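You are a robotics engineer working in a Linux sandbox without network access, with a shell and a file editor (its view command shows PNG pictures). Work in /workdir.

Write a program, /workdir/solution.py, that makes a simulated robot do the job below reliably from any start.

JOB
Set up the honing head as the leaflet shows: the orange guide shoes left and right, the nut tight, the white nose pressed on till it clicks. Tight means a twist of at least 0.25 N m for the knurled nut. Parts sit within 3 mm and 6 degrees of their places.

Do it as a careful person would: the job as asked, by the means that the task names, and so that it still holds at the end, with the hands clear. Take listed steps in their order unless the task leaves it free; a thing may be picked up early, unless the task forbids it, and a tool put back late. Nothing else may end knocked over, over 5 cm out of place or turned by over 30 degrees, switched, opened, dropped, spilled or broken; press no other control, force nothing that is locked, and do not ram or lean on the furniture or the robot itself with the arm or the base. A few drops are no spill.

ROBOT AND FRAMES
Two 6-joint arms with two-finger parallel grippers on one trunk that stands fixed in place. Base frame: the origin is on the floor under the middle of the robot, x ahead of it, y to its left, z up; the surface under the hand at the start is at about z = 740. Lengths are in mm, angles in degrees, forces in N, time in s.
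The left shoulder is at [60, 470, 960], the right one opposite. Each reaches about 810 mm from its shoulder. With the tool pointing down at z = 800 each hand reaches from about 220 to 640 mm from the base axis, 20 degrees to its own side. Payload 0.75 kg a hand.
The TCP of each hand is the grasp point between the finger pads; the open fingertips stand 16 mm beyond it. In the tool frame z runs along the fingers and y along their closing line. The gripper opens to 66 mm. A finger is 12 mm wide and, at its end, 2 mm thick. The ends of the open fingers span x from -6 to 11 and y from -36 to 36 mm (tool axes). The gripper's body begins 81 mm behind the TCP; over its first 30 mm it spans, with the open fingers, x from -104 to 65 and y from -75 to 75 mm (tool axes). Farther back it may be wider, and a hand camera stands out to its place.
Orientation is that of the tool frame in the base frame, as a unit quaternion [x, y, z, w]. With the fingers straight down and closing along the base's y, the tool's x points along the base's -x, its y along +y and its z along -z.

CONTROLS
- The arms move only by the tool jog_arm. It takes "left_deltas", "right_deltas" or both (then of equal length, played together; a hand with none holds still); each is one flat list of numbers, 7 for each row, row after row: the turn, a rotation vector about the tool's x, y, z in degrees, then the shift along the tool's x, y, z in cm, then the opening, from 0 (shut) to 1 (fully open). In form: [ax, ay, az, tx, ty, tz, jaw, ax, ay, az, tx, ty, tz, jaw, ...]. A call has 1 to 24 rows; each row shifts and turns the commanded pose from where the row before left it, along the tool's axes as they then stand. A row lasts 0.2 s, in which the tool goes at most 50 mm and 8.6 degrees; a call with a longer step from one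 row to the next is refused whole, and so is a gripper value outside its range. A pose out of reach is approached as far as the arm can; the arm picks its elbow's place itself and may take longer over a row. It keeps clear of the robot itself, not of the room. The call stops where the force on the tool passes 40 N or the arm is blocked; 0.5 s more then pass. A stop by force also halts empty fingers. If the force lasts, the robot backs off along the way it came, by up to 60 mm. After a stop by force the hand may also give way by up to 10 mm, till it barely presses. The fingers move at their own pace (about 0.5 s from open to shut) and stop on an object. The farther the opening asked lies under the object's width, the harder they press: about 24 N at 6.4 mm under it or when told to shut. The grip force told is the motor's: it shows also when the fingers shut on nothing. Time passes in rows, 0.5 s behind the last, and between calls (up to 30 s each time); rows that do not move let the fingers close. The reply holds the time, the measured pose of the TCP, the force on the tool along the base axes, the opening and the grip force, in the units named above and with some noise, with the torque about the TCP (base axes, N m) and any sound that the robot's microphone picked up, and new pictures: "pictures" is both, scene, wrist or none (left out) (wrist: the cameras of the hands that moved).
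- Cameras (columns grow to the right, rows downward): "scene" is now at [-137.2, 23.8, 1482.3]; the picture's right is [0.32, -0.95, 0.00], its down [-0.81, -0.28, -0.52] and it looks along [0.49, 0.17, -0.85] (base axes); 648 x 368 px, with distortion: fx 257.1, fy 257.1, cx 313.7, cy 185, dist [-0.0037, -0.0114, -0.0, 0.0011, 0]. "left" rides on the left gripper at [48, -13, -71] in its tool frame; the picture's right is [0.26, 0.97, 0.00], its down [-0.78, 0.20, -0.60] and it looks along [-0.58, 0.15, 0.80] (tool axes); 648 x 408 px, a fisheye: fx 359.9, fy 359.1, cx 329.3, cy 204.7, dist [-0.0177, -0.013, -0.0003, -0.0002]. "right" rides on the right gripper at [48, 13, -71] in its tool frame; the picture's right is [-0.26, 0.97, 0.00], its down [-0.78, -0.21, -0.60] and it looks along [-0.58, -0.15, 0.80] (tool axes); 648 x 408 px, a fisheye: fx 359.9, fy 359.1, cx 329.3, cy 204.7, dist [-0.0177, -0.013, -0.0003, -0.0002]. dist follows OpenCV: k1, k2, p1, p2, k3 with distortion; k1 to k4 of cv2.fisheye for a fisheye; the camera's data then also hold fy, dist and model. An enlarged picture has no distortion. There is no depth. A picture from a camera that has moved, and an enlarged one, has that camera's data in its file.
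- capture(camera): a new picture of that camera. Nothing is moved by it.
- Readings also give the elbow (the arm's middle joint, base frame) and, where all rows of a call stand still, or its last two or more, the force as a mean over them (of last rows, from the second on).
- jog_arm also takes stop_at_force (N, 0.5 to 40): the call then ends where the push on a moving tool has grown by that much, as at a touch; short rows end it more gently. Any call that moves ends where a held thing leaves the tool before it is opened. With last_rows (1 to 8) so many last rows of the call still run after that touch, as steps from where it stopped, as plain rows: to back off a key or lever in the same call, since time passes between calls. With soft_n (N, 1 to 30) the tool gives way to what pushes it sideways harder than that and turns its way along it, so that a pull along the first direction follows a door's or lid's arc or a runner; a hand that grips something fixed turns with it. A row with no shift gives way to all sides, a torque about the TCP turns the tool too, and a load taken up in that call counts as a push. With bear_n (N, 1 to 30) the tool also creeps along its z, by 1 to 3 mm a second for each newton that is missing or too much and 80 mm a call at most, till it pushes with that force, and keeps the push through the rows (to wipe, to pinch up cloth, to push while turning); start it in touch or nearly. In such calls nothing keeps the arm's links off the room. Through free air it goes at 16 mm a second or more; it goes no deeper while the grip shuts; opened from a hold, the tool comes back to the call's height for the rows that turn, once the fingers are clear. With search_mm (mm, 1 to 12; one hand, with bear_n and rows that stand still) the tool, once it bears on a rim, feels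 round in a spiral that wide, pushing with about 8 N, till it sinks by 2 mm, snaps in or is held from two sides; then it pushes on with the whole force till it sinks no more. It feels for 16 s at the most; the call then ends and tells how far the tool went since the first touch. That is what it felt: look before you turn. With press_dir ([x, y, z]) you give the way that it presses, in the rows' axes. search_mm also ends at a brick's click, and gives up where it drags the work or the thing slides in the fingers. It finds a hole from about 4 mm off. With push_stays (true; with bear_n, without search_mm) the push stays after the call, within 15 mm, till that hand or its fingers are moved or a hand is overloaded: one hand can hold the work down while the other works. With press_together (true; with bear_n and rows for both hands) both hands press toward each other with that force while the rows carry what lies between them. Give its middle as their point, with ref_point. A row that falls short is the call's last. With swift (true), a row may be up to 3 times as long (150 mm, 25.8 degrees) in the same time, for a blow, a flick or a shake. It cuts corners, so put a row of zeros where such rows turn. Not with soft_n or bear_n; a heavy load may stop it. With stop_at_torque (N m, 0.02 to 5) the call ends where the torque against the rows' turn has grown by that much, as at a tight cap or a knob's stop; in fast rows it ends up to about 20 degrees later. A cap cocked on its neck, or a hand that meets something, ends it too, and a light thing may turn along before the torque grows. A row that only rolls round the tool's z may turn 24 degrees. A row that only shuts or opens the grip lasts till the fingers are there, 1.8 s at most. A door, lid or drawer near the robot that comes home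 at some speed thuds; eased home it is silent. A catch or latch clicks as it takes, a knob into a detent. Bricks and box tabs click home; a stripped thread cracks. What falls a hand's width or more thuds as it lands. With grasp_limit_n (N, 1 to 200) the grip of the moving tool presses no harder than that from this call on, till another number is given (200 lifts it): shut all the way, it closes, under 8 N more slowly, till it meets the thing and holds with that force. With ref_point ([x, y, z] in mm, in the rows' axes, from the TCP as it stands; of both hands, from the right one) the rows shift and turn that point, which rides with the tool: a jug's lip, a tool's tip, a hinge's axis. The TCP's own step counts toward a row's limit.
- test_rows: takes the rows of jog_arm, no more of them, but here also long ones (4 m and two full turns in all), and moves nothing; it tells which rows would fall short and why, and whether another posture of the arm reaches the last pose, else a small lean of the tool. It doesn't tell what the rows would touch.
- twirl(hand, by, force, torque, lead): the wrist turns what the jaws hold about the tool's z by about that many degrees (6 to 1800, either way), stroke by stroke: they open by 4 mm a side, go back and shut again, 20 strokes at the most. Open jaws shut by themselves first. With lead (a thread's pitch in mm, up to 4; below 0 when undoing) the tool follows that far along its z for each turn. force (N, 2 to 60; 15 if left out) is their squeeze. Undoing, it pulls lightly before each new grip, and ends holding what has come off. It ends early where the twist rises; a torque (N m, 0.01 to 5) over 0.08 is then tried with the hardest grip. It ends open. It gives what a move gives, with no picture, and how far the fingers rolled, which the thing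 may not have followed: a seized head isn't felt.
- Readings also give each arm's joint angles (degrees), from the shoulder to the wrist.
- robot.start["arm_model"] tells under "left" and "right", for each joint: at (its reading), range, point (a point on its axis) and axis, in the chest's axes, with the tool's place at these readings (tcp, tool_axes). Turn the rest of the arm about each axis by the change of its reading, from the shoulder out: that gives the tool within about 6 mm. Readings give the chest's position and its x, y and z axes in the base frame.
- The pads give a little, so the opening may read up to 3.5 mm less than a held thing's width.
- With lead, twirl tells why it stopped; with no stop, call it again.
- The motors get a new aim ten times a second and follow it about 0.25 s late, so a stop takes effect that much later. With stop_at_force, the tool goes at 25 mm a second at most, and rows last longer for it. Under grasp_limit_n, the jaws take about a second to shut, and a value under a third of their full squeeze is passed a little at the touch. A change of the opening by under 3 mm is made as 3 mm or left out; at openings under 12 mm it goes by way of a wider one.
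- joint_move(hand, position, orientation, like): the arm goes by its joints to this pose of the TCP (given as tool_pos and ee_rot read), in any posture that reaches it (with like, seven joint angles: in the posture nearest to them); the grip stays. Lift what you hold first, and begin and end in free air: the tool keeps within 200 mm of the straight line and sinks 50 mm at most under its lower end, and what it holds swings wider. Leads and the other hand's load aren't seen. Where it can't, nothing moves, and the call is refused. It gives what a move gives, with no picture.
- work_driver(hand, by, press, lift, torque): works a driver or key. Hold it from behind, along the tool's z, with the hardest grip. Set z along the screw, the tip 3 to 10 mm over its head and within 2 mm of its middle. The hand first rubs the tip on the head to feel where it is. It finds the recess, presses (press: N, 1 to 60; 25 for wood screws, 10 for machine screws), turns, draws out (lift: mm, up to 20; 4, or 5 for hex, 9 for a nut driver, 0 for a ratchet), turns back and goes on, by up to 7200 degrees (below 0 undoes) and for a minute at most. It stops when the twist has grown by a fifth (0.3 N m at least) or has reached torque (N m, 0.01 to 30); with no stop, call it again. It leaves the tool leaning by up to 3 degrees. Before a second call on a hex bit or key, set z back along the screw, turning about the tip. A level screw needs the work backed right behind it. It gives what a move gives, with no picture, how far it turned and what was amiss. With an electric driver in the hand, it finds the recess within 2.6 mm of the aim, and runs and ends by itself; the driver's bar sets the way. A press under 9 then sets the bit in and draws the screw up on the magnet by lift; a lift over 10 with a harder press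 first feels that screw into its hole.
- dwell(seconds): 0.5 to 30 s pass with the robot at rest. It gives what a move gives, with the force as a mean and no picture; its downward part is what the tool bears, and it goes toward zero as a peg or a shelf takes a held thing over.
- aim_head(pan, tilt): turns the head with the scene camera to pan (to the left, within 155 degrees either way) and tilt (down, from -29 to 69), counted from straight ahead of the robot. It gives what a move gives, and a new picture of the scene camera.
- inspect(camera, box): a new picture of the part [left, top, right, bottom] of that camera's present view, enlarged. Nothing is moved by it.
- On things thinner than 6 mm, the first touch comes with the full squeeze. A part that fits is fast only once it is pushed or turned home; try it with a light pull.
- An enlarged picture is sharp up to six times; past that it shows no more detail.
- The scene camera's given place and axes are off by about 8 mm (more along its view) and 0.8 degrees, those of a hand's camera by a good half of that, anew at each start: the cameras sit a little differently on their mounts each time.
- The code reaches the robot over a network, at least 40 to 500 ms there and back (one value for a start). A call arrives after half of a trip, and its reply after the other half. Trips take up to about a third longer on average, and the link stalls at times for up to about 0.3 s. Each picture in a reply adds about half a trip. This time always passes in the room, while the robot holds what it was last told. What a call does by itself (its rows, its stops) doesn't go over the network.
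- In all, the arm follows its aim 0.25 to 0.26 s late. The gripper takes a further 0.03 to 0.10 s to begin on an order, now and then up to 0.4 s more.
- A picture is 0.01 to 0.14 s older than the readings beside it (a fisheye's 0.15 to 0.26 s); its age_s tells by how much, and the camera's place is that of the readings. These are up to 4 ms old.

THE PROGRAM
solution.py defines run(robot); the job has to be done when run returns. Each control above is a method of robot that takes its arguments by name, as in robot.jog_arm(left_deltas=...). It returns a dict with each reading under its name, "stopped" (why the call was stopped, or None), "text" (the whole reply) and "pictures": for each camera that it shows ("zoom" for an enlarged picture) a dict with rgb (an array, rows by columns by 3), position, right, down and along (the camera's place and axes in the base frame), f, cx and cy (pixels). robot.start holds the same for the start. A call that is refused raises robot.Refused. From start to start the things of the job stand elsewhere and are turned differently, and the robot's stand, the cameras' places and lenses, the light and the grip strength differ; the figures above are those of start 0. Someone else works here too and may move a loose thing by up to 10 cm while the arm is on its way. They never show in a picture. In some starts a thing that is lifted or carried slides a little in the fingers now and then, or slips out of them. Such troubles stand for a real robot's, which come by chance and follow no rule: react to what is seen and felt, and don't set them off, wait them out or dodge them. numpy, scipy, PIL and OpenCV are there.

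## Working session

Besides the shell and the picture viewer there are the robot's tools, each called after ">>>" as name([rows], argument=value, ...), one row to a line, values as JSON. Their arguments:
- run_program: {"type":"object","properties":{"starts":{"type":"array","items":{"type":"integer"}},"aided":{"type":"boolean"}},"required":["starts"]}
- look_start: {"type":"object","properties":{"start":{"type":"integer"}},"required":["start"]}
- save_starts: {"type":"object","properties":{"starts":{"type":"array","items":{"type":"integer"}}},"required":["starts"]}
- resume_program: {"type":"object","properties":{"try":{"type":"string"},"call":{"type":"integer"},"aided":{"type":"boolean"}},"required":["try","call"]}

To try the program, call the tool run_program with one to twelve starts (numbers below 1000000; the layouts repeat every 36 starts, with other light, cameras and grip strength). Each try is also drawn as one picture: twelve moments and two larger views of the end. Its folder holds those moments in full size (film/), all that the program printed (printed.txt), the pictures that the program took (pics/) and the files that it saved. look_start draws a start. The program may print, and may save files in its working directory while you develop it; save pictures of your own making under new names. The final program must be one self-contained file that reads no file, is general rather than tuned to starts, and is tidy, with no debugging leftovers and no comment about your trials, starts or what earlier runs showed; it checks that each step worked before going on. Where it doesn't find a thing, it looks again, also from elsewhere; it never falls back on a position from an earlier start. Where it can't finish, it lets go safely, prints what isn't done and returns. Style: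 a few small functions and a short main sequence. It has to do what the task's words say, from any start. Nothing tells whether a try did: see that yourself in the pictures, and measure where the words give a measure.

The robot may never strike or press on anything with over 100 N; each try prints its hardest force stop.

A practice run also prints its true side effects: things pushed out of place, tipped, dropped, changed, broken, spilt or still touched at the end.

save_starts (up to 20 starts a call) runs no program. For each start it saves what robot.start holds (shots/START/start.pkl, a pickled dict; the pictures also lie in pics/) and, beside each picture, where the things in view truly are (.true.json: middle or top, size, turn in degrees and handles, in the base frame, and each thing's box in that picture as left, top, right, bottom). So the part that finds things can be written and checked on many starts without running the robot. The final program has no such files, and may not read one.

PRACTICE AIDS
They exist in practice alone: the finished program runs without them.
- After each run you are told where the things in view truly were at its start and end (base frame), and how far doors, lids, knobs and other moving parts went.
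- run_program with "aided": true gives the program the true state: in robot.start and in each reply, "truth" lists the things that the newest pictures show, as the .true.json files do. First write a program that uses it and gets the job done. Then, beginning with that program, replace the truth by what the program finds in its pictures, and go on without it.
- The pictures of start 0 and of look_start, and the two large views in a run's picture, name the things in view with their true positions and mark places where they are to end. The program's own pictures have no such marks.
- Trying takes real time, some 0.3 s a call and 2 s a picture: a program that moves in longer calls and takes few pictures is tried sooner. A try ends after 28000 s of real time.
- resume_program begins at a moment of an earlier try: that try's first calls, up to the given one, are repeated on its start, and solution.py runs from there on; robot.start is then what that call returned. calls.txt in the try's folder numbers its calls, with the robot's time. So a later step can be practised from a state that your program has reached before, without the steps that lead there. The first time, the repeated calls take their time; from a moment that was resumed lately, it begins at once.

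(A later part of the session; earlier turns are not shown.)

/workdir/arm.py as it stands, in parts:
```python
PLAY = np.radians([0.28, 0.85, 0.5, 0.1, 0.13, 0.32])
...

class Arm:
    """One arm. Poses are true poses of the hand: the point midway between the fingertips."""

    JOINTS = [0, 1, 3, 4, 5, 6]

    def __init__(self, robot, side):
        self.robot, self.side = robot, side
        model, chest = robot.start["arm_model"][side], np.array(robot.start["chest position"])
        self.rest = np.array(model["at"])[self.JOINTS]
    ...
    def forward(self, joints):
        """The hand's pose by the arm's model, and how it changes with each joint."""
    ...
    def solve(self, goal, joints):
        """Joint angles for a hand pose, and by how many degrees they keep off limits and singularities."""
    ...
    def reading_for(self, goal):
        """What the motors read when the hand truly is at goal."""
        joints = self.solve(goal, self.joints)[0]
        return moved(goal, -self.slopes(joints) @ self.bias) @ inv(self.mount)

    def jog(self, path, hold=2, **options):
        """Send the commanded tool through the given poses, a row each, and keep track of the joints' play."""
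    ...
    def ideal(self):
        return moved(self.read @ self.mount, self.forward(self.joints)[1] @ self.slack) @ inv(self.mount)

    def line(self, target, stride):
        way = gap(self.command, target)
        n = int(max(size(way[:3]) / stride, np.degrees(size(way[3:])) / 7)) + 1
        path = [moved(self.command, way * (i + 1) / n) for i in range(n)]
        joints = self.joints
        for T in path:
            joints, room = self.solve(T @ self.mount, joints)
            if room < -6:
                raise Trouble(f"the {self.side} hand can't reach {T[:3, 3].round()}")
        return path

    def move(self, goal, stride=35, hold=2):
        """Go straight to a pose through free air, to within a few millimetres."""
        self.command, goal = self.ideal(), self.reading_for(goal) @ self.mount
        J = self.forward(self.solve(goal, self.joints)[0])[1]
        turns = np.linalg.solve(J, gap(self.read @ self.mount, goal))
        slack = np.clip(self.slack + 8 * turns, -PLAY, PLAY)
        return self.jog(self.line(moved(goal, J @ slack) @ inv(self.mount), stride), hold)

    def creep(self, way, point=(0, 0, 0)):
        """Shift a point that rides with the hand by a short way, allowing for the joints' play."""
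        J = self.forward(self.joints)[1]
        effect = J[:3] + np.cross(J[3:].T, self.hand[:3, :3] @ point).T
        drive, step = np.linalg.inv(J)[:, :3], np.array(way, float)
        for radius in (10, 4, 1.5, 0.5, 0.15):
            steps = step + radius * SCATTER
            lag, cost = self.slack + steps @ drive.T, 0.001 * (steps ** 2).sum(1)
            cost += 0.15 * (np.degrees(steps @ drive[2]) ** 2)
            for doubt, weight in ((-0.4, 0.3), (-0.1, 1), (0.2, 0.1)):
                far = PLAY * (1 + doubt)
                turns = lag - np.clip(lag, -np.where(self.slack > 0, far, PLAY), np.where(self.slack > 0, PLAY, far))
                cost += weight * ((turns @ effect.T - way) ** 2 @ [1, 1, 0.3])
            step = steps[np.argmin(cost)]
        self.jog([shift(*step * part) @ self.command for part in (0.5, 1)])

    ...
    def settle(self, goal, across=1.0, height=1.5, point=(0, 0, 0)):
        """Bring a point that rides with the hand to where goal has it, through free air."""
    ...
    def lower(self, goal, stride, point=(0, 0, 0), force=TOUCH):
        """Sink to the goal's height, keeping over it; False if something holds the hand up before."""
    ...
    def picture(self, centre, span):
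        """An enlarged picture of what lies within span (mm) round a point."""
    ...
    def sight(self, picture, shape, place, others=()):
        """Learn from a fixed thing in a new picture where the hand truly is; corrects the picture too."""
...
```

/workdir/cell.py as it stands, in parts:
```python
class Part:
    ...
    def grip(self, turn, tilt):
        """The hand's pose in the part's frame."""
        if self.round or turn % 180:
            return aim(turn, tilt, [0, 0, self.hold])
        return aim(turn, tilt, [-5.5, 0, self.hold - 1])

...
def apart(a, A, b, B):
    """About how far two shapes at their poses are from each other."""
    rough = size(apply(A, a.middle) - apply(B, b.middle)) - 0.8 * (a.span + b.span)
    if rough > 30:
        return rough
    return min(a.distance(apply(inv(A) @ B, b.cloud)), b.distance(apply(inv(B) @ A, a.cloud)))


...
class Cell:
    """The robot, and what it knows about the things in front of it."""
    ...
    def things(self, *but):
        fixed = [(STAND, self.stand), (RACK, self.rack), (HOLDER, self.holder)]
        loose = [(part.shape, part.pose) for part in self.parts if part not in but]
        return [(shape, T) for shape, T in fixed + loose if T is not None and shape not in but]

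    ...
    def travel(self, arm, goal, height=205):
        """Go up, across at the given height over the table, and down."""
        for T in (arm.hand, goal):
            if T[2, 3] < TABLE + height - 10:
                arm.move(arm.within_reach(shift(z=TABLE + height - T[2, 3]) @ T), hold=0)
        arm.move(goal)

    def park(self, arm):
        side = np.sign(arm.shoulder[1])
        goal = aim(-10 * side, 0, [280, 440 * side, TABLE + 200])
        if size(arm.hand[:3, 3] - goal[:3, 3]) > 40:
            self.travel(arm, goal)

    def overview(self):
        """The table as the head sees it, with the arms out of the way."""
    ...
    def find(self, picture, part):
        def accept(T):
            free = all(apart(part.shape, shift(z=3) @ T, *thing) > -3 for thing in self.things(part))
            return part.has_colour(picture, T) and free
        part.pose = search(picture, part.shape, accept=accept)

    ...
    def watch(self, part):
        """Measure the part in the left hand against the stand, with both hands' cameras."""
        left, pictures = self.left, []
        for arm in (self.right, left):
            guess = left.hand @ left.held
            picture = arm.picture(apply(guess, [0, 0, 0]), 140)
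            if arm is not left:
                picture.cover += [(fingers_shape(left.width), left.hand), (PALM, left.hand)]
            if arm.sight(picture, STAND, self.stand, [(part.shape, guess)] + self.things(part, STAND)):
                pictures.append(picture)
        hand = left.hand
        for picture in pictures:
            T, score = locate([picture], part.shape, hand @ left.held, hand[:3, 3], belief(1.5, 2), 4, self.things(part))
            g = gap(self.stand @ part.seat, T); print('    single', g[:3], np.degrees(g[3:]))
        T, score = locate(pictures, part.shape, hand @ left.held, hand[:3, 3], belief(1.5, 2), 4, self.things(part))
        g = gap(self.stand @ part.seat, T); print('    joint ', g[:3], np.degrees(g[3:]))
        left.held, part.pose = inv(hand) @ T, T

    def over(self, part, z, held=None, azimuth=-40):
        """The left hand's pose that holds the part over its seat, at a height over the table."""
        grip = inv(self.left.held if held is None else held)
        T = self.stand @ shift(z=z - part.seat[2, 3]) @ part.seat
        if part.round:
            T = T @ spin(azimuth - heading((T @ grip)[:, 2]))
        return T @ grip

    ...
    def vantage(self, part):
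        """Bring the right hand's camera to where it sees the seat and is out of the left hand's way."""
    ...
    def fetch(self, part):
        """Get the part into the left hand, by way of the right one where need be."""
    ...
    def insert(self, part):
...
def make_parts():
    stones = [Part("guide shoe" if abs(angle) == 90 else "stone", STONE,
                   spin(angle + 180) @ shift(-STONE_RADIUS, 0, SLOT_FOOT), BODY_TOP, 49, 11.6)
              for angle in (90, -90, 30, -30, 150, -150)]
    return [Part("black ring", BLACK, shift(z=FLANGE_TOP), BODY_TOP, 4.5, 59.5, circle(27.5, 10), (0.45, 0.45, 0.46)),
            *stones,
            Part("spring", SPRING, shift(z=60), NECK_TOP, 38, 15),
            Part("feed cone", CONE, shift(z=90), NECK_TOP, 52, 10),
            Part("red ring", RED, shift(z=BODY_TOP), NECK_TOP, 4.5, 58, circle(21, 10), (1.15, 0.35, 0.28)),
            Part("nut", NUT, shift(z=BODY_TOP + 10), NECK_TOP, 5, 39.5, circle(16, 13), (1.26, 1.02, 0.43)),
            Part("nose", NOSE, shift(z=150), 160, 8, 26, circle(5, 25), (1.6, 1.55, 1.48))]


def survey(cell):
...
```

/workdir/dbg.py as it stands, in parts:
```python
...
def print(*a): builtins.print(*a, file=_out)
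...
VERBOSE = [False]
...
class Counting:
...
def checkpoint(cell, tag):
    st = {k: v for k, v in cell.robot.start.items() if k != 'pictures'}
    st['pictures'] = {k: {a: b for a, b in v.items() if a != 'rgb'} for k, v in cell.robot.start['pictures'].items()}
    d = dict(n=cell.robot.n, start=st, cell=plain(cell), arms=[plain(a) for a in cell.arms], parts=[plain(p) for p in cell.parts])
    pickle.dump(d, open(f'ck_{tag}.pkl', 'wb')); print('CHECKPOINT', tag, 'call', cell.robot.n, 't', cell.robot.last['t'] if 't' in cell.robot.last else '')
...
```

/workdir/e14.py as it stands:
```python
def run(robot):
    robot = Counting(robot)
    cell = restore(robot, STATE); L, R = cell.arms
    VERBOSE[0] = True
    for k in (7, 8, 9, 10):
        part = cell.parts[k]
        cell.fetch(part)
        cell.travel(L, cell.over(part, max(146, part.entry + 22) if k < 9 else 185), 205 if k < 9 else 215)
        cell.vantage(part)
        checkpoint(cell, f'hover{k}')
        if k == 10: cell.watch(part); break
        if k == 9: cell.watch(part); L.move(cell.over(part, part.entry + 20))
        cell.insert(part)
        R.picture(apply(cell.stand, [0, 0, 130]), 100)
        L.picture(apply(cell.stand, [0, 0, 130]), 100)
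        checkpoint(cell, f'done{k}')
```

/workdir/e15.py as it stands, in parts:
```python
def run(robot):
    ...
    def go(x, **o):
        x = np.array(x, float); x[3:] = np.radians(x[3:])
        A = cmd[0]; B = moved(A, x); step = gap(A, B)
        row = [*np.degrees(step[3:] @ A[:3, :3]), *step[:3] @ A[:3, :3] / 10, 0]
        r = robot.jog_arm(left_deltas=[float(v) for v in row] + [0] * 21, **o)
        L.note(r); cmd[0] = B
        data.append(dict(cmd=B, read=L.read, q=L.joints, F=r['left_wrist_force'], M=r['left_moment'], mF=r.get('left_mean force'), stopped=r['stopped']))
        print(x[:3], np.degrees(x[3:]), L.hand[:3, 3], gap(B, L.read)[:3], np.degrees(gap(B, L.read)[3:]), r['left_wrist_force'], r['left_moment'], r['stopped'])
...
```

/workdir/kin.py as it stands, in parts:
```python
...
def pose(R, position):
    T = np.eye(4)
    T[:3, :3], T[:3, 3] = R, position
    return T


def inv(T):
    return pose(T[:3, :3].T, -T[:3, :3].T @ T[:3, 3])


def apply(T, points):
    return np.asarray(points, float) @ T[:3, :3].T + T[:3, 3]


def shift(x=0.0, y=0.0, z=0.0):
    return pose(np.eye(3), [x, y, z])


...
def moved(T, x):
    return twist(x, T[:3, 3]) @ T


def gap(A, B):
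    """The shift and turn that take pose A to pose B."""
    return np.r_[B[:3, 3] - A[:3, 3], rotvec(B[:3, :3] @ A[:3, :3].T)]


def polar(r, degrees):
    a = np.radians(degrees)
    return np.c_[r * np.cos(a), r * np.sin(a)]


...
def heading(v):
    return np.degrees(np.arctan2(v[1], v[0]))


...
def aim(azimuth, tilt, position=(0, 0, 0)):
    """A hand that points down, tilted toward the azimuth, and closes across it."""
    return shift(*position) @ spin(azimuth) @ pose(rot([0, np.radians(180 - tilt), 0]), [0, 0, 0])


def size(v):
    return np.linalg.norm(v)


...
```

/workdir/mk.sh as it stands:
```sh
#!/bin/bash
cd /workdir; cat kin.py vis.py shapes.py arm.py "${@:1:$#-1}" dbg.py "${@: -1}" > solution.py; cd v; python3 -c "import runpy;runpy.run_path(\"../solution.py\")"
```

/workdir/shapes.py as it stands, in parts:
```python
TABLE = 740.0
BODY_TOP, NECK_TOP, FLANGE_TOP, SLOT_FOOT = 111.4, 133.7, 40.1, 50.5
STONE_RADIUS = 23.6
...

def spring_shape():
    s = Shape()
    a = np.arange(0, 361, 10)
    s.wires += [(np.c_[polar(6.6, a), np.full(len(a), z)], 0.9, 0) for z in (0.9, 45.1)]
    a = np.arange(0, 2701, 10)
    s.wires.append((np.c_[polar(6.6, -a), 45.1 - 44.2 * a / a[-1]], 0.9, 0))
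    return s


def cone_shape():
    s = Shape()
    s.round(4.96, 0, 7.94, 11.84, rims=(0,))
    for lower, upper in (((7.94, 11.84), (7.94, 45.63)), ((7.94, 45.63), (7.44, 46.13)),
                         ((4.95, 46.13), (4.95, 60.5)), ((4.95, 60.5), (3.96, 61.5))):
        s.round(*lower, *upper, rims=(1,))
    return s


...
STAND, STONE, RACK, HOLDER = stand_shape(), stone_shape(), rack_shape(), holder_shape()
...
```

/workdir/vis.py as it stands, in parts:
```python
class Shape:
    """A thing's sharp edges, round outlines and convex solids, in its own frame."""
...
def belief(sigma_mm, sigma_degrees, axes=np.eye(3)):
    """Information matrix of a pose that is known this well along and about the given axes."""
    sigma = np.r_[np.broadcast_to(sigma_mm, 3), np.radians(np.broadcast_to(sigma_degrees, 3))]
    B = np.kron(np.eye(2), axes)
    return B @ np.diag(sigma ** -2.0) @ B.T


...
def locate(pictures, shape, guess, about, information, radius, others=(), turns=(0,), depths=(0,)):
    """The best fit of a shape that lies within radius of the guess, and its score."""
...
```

View /workdir/v/a.png

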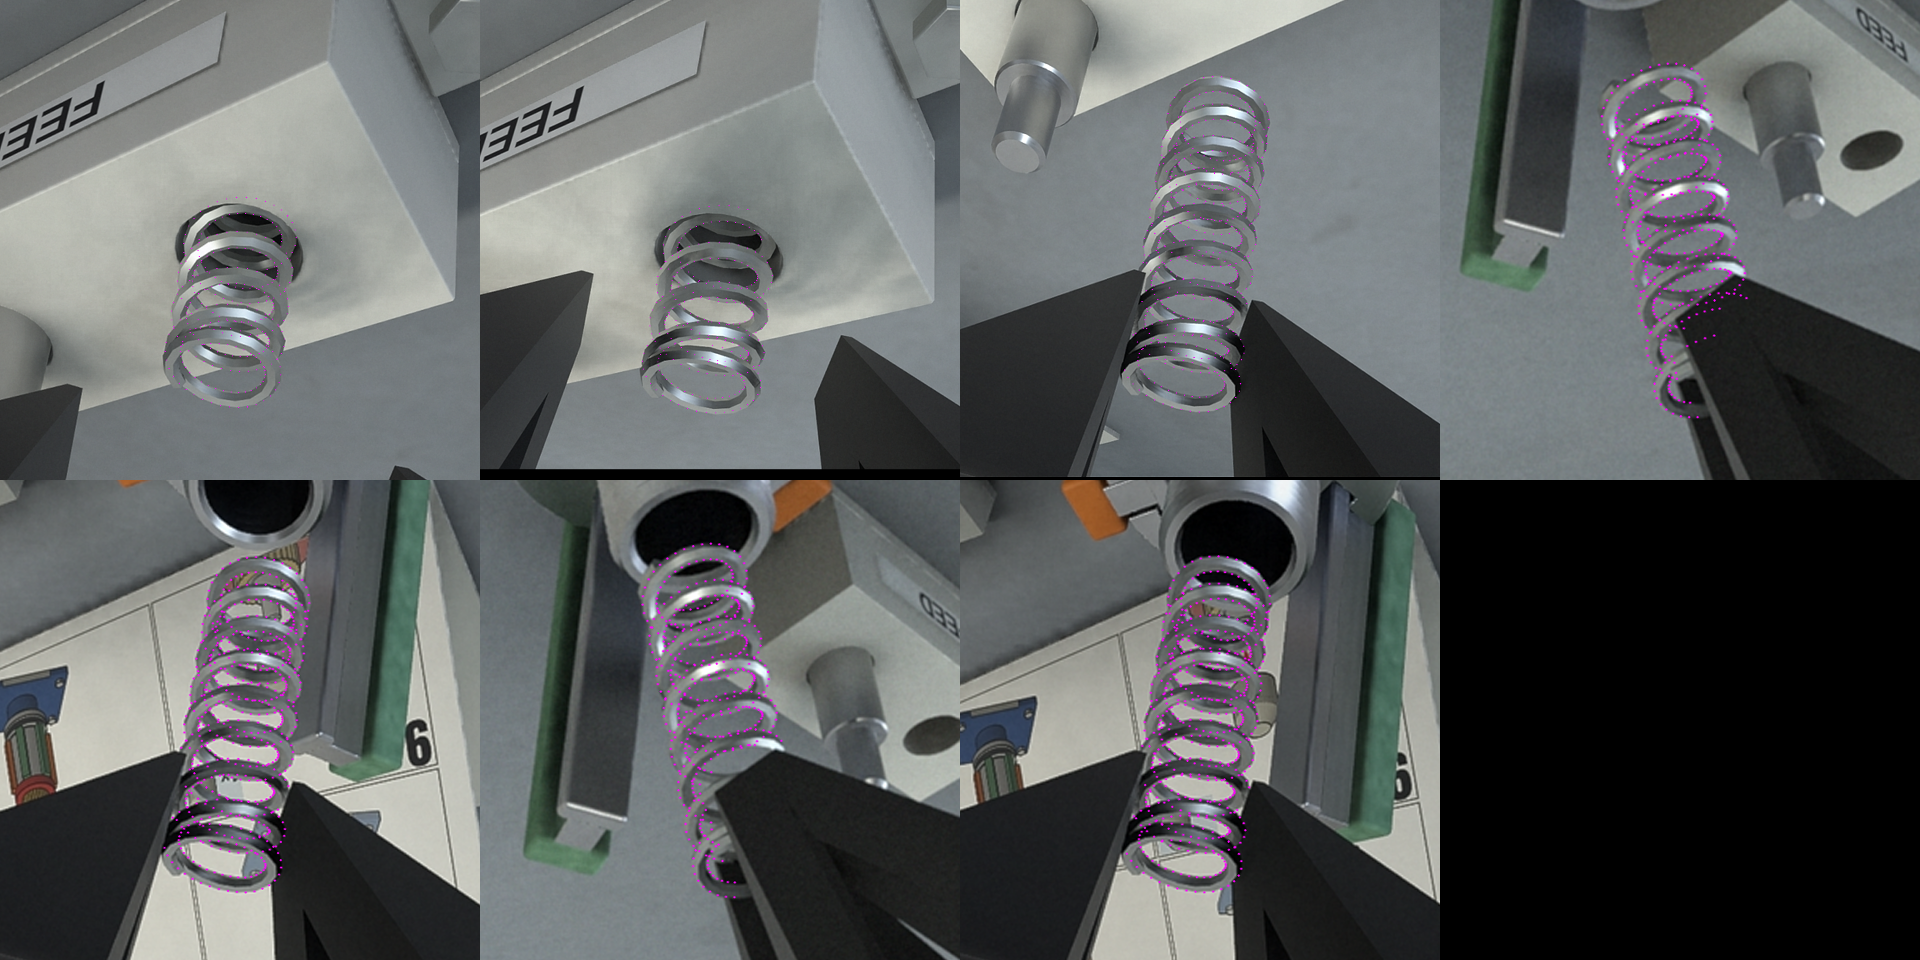

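```bash
cd /workdir && python3 - <<'E'
s=open('shapes.py').read()
a=s.index("def spring_shape"); b=s.index("def cone_shape")
s=s[:a]+'''def spring_shape():
    s = Shape()
    turns = np.linspace(-8.45, 0, 250)
    heights = np.interp(turns, [-8, -0.45], [0.9, 44.6])
    s.wires.append((np.c_[polar(6.41, 170 + 360 * turns), heights], 0.95, 0))
    return s


'''+s[b:]
s=s.replace("BODY_TOP, NECK_TOP, FLANGE_TOP, SLOT_FOOT = 111.4, 133.7, 40.1, 50.5","FLANGE_TOP, SLOT_FOOT, BODY_TOP, NECK_TOP = 40.1, 50.5, 111.4, 133.7\nSPRING_TOP, SHOULDER, STEM_TOP = 96.0, 142.1, 157.5")
open('shapes.py','w').write(s)
s=open('cell.py').read()
s=s.replace("shift(z=60), NECK_TOP, 38","shift(z=SLOT_FOOT), NECK_TOP, 38").replace("shift(z=90), NECK_TOP","shift(z=SPRING_TOP), NECK_TOP").replace("shift(z=150), 160","shift(z=SHOULDER), STEM_TOP")
s=s.replace("belief(1.5, 2), 4, self.things(part))","belief(1.5, [2, 2, 2]), 4, self.things(part))")
open('cell.py','w').write(s)
s=open('arm.py').read()
s=s.replace('''    def creep(self''','''    def sweep(self, goals, **options):
        """Go through poses that lie a row apart."""
        self.command, path = self.ideal(), []
        joints, slack, last = self.joints, self.slack, self.read @ self.mount
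        for goal in goals:
            goal = self.reading_for(goal) @ self.mount
            joints = self.solve(goal, joints)[0]
            J = self.forward(joints)[1]
            slack = np.clip(slack + 2 * np.linalg.solve(J, gap(last, goal)), -PLAY, PLAY)
            path.append(moved(goal, J @ slack) @ inv(self.mount))
            last = goal
        steps = zip([self.command] + path, path)
        return self.jog([T for A, B in steps for T in rows_between(A, B, 35)], **options)

    def creep(self''')
s=s.replace('''        way = gap(self.command, target)
        n = int(max(size(way[:3]) / stride, np.degrees(size(way[3:])) / 7)) + 1
        path = [moved(self.command, way * (i + 1) / n) for i in range(n)]
        joints = self.joints
''','''        path, joints = rows_between(self.command, target, stride), self.joints
''')
s=s.replace('''class Arm:''','''def rows_between(A, B, stride):
    way = gap(A, B)
    n = int(max(size(way[:3]) / stride, np.degrees(size(way[3:])) / 8)) + 1
    return [moved(A, way * (i + 1) / n) for i in range(n)]


class Arm:''')
open('arm.py','w').write(s)
E
cat > e16.py <<'E'


def align(cell, part):
    L = cell.left
    cell.watch(part)
    L.move(cell.over(part, part.entry + 8))
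    cell.watch(part)
    tip = apply(L.held, part.tip)
    L.lower(cell.over(part, part.entry + 2), 3, tip)
    L.settle(cell.over(part, part.entry + 1.8), 0.5, 1.3, tip)
    L.lower(cell.over(part, part.seat[2, 3] - 10), 2.5, tip)
    cell.watch(part)


def axis_torque(cell):
    L = cell.left; r = L.reply
    F = np.array(r['left_wrist_force']); M = np.array(r['left_moment'])
    tcp = apply(L.hand, [0, 0, -16])
    return M[2] + np.cross(tcp - cell.stand[:3, 3], F)[2] / 1000


def nut_height(cell, part):
    L = cell.left
    pic = L.picture(apply(cell.stand, [0, 0, 115]), 130)
    L.sight(pic, STAND, cell.stand, cell.things(STAND))
    T, s = locate([pic], part.shape, part.pose, part.pose[:3, 3], belief([1, 1, 3], [2, 2, 0.1]), 5, cell.things(part))
    g = gap(cell.stand, T); print('    nut at', g[:3], np.degrees(g[3:5]), s)
    part.pose = T
    return g[2]


def run(robot):
    robot = Counting(robot)
    cell = Cell(robot); survey(cell); L, R = cell.arms
    VERBOSE[0] = True
    for k in (7, 8, 9, 10, 11):
        part = cell.parts[k]
        for attempt in range(3):
            try:
                cell.fetch(part); break
            except Trouble as t:
                print('TROUBLE', t)
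                for a in cell.arms: a.jaw = 66
                cell.find(cell.overview(), part); print(part.pose[:3, 3])
        cell.travel(L, cell.over(part, 156 if k < 9 else 180), 205 if k < 9 else 215)
        cell.vantage(part)
        checkpoint(cell, f'hover{k}')
        if k < 10:
            cell.insert(part)
        if k == 10:
            align(cell, part)
            z = part.pose[2, 3] - cell.stand[2, 3]
            cell.park(R)
            def hand(a, dz=0): return shift(*cell.stand[:2, 3], cell.stand[2, 3] + z + 6 + dz) @ aim(a, 32)
            a0 = -40
            for stroke in range(45):
                r = L.sweep([hand(a, -2 if stroke == 0 else -0.4) for a in np.arange(a0 - 7.5, -86, -7.5)], stop_at_torque=0.3)
                print('STROKE', stroke, heading(L.hand[:, 2]), 'T', axis_torque(cell), r['left_wrist_force'], r['left_moment'], L.width, r['stopped'], [l for l in r['text'].split('\n') if 'sound' in l or 'hear' in l])
                if r['stopped']: print(r['text'])
                L.grip(54); L.held = None
                if stroke < 3 or stroke % 4 == 0 or r['stopped']: z = nut_height(cell, part)
                if r['stopped'] and z < 122.5: break
                a0 = 5
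                L.sweep([hand(a) for a in np.arange(-77.5, 6, 7.5)])
                if stroke < 2: z = nut_height(cell, part)
                L.settle(hand(a0), 2, 1.5)
                L.grip(0)
            L.move(shift(z=60) @ L.hand, 15)
        if k == 11:
            align(cell, part)
            for f in (10, 20, 28):
                r = L.jog([], 20, bear_n=f, soft_n=3, press_dir=[float(v) for v in -L.read[2, :3]])
                print(f, r['text'])
                cell.watch(part)
                if 'click' in r['text']: break
            L.grip(44); L.held = None; L.jog([], 2)
            L.move(shift(z=50) @ L.hand, 15)
        R.picture(apply(cell.stand, [0, 0, 130]), 100)
        L.picture(apply(cell.stand, [0, 0, 130]), 100)
        checkpoint(cell, f'done{k}')
E
./mk.sh cell.py e16.py
```

```text
(no output)
```

>>> run_program(starts=[3,0,7])

```text
start 3: the program ran to its end; ended at 654 s after 424 calls; force stops 0; side effects: hh nut is still touched; picture: runs/024_start3/film.png
truly, at the start (base frame, mm): lower keeper ring middle [546.0, 192.0, 745.0], turned -122.0 degrees; honing stone middle [580.0, -88.0, 774.0], turned 180.0 degrees; honing stone middle [580.0, -133.0, 774.0], turned 180.0 degrees; honing stone middle [580.0, -178.0, 774.0], turned 180.0 degrees; honing stone middle [580.0, -223.0, 774.0], turned 180.0 degrees; guide shoe middle [580.0, -268.0, 774.0], turned 180.0 degrees; guide shoe middle [580.0, -313.0, 774.0], turned 180.0 degrees; return spring middle [620.0, 262.0, 767.0], turned -90.0 degrees; feed cone middle [620.0, 218.0, 775.0], turned -90.0 degrees; upper keeper ring middle [423.0, 218.0, 745.0], turned -77.0 degrees; knurled nut middle [418.0, 13.0, 746.0], turned -89.0 degrees; pilot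 nose middle [420.0, -183.0, 753.0], turned -93.0 degrees
truly, at the end (base frame, mm): lower keeper ring middle [546.0, 192.0, 745.0], turned -122.0 degrees; honing stone middle [580.0, -88.0, 774.0], turned 180.0 degrees; honing stone middle [580.0, -133.0, 774.0], turned 180.0 degrees; honing stone middle [580.0, -178.0, 774.0], turned 180.0 degrees; honing stone middle [580.0, -223.0, 774.0], turned 180.0 degrees; guide shoe middle [580.0, -268.0, 774.0], turned 180.0 degrees; guide shoe middle [580.0, -313.0, 774.0], turned 180.0 degrees; return spring middle [549.0, 50.0, 813.0], turned -85.0 degrees; feed cone middle [550.0, 50.0, 867.0], turned -103.0 degrees; upper keeper ring middle [550.0, 49.0, 856.0], turned -9.0 degrees; knurled nut middle [550.0, 50.0, 867.0], turned -125.0 degrees; pilot nose middle [557.0, 45.0, 906.0], turned -131.0 degrees; leaflet middle [763.0, -141.0, 873.0], turned -82.0 degrees

start 0: the program ran to its end; ended at 1253 s after 687 calls; force stops 15, the hardest at 59 N; side effects: none; picture: runs/024_start0/film.png
truly, at the start (base frame, mm): lower keeper ring middle [451.0, 143.0, 745.0], turned -109.0 degrees; honing stone middle [580.0, -88.0, 774.0], turned -180.0 degrees; honing stone middle [580.0, -132.0, 774.0], turned -180.0 degrees; honing stone middle [580.0, -177.0, 774.0], turned -180.0 degrees; honing stone middle [580.0, -223.0, 774.0], turned -180.0 degrees; guide shoe middle [580.0, -268.0, 774.0], turned -180.0 degrees; guide shoe middle [580.0, -312.0, 774.0], turned -180.0 degrees; return spring middle [620.0, 262.0, 767.0], turned -90.0 degrees; feed cone middle [620.0, 218.0, 775.0], turned -90.0 degrees; upper keeper ring middle [488.0, 294.0, 745.0], turned -80.0 degrees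; knurled nut middle [513.0, -113.0, 746.0], turned -67.0 degrees; pilot nose middle [461.0, -196.0, 753.0], turned -75.0 degrees
truly, at the end (base frame, mm): lower keeper ring middle [451.0, 143.0, 745.0], turned -109.0 degrees; honing stone middle [580.0, -88.0, 774.0], turned -180.0 degrees; honing stone middle [580.0, -132.0, 774.0], turned -180.0 degrees; honing stone middle [580.0, -177.0, 774.0], turned -180.0 degrees; honing stone middle [580.0, -223.0, 774.0], turned -180.0 degrees; guide shoe middle [580.0, -268.0, 774.0], turned -180.0 degrees; guide shoe middle [580.0, -312.0, 774.0], turned -180.0 degrees; return spring middle [549.0, 50.0, 813.0], turned -74.0 degrees; feed cone middle [550.0, 50.0, 867.0], turned 9.0 degrees; upper keeper ring middle [551.0, 50.0, 856.0], turned 150.0 degrees; knurled nut middle [550.0, 50.0, 873.0], turned -95.0 degrees; pilot nose middle [550.0, 50.0, 897.0], turned -83.0 degrees; leaflet middle [751.0, -232.0, 873.0], turned -88.0 degrees

start 7: the program ran to its end; ended at 606 s after 397 calls; force stops 0; side effects: hh nut is still touched; picture: runs/024_start7/film.png
truly, at the start (base frame, mm): lower keeper ring middle [413.0, 207.0, 745.0], turned -86.0 degrees; honing stone middle [580.0, -88.0, 774.0], turned -180.0 degrees; honing stone middle [580.0, -132.0, 774.0], turned -180.0 degrees; honing stone middle [580.0, -177.0, 774.0], turned -180.0 degrees; honing stone middle [580.0, -223.0, 774.0], turned -180.0 degrees; guide shoe middle [580.0, -268.0, 774.0], turned -180.0 degrees; guide shoe middle [580.0, -312.0, 774.0], turned -180.0 degrees; return spring middle [620.0, 262.0, 767.0], turned -90.0 degrees; feed cone middle [620.0, 218.0, 775.0], turned -90.0 degrees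; upper keeper ring middle [539.0, 161.0, 745.0], turned -74.0 degrees; knurled nut middle [379.0, -19.0, 746.0], turned -93.0 degrees; pilot nose middle [445.0, -150.0, 753.0], turned -92.0 degrees
truly, at the end (base frame, mm): lower keeper ring middle [413.0, 207.0, 745.0], turned -86.0 degrees; honing stone middle [580.0, -88.0, 774.0], turned -180.0 degrees; honing stone middle [580.0, -132.0, 774.0], turned -180.0 degrees; honing stone middle [580.0, -177.0, 774.0], turned -180.0 degrees; honing stone middle [580.0, -223.0, 774.0], turned -180.0 degrees; guide shoe middle [580.0, -268.0, 774.0], turned -180.0 degrees; guide shoe middle [580.0, -312.0, 774.0], turned -180.0 degrees; return spring middle [549.0, 50.0, 813.0], turned -91.0 degrees; feed cone middle [550.0, 50.0, 867.0], turned -94.0 degrees; upper keeper ring middle [550.0, 50.0, 856.0], turned -121.0 degrees; knurled nut middle [550.0, 50.0, 867.0], turned -119.0 degrees; pilot nose middle [550.0, 50.0, 897.0], turned -113.0 degrees; leaflet middle [760.0, -251.0, 873.0], turned -84.0 degrees
```

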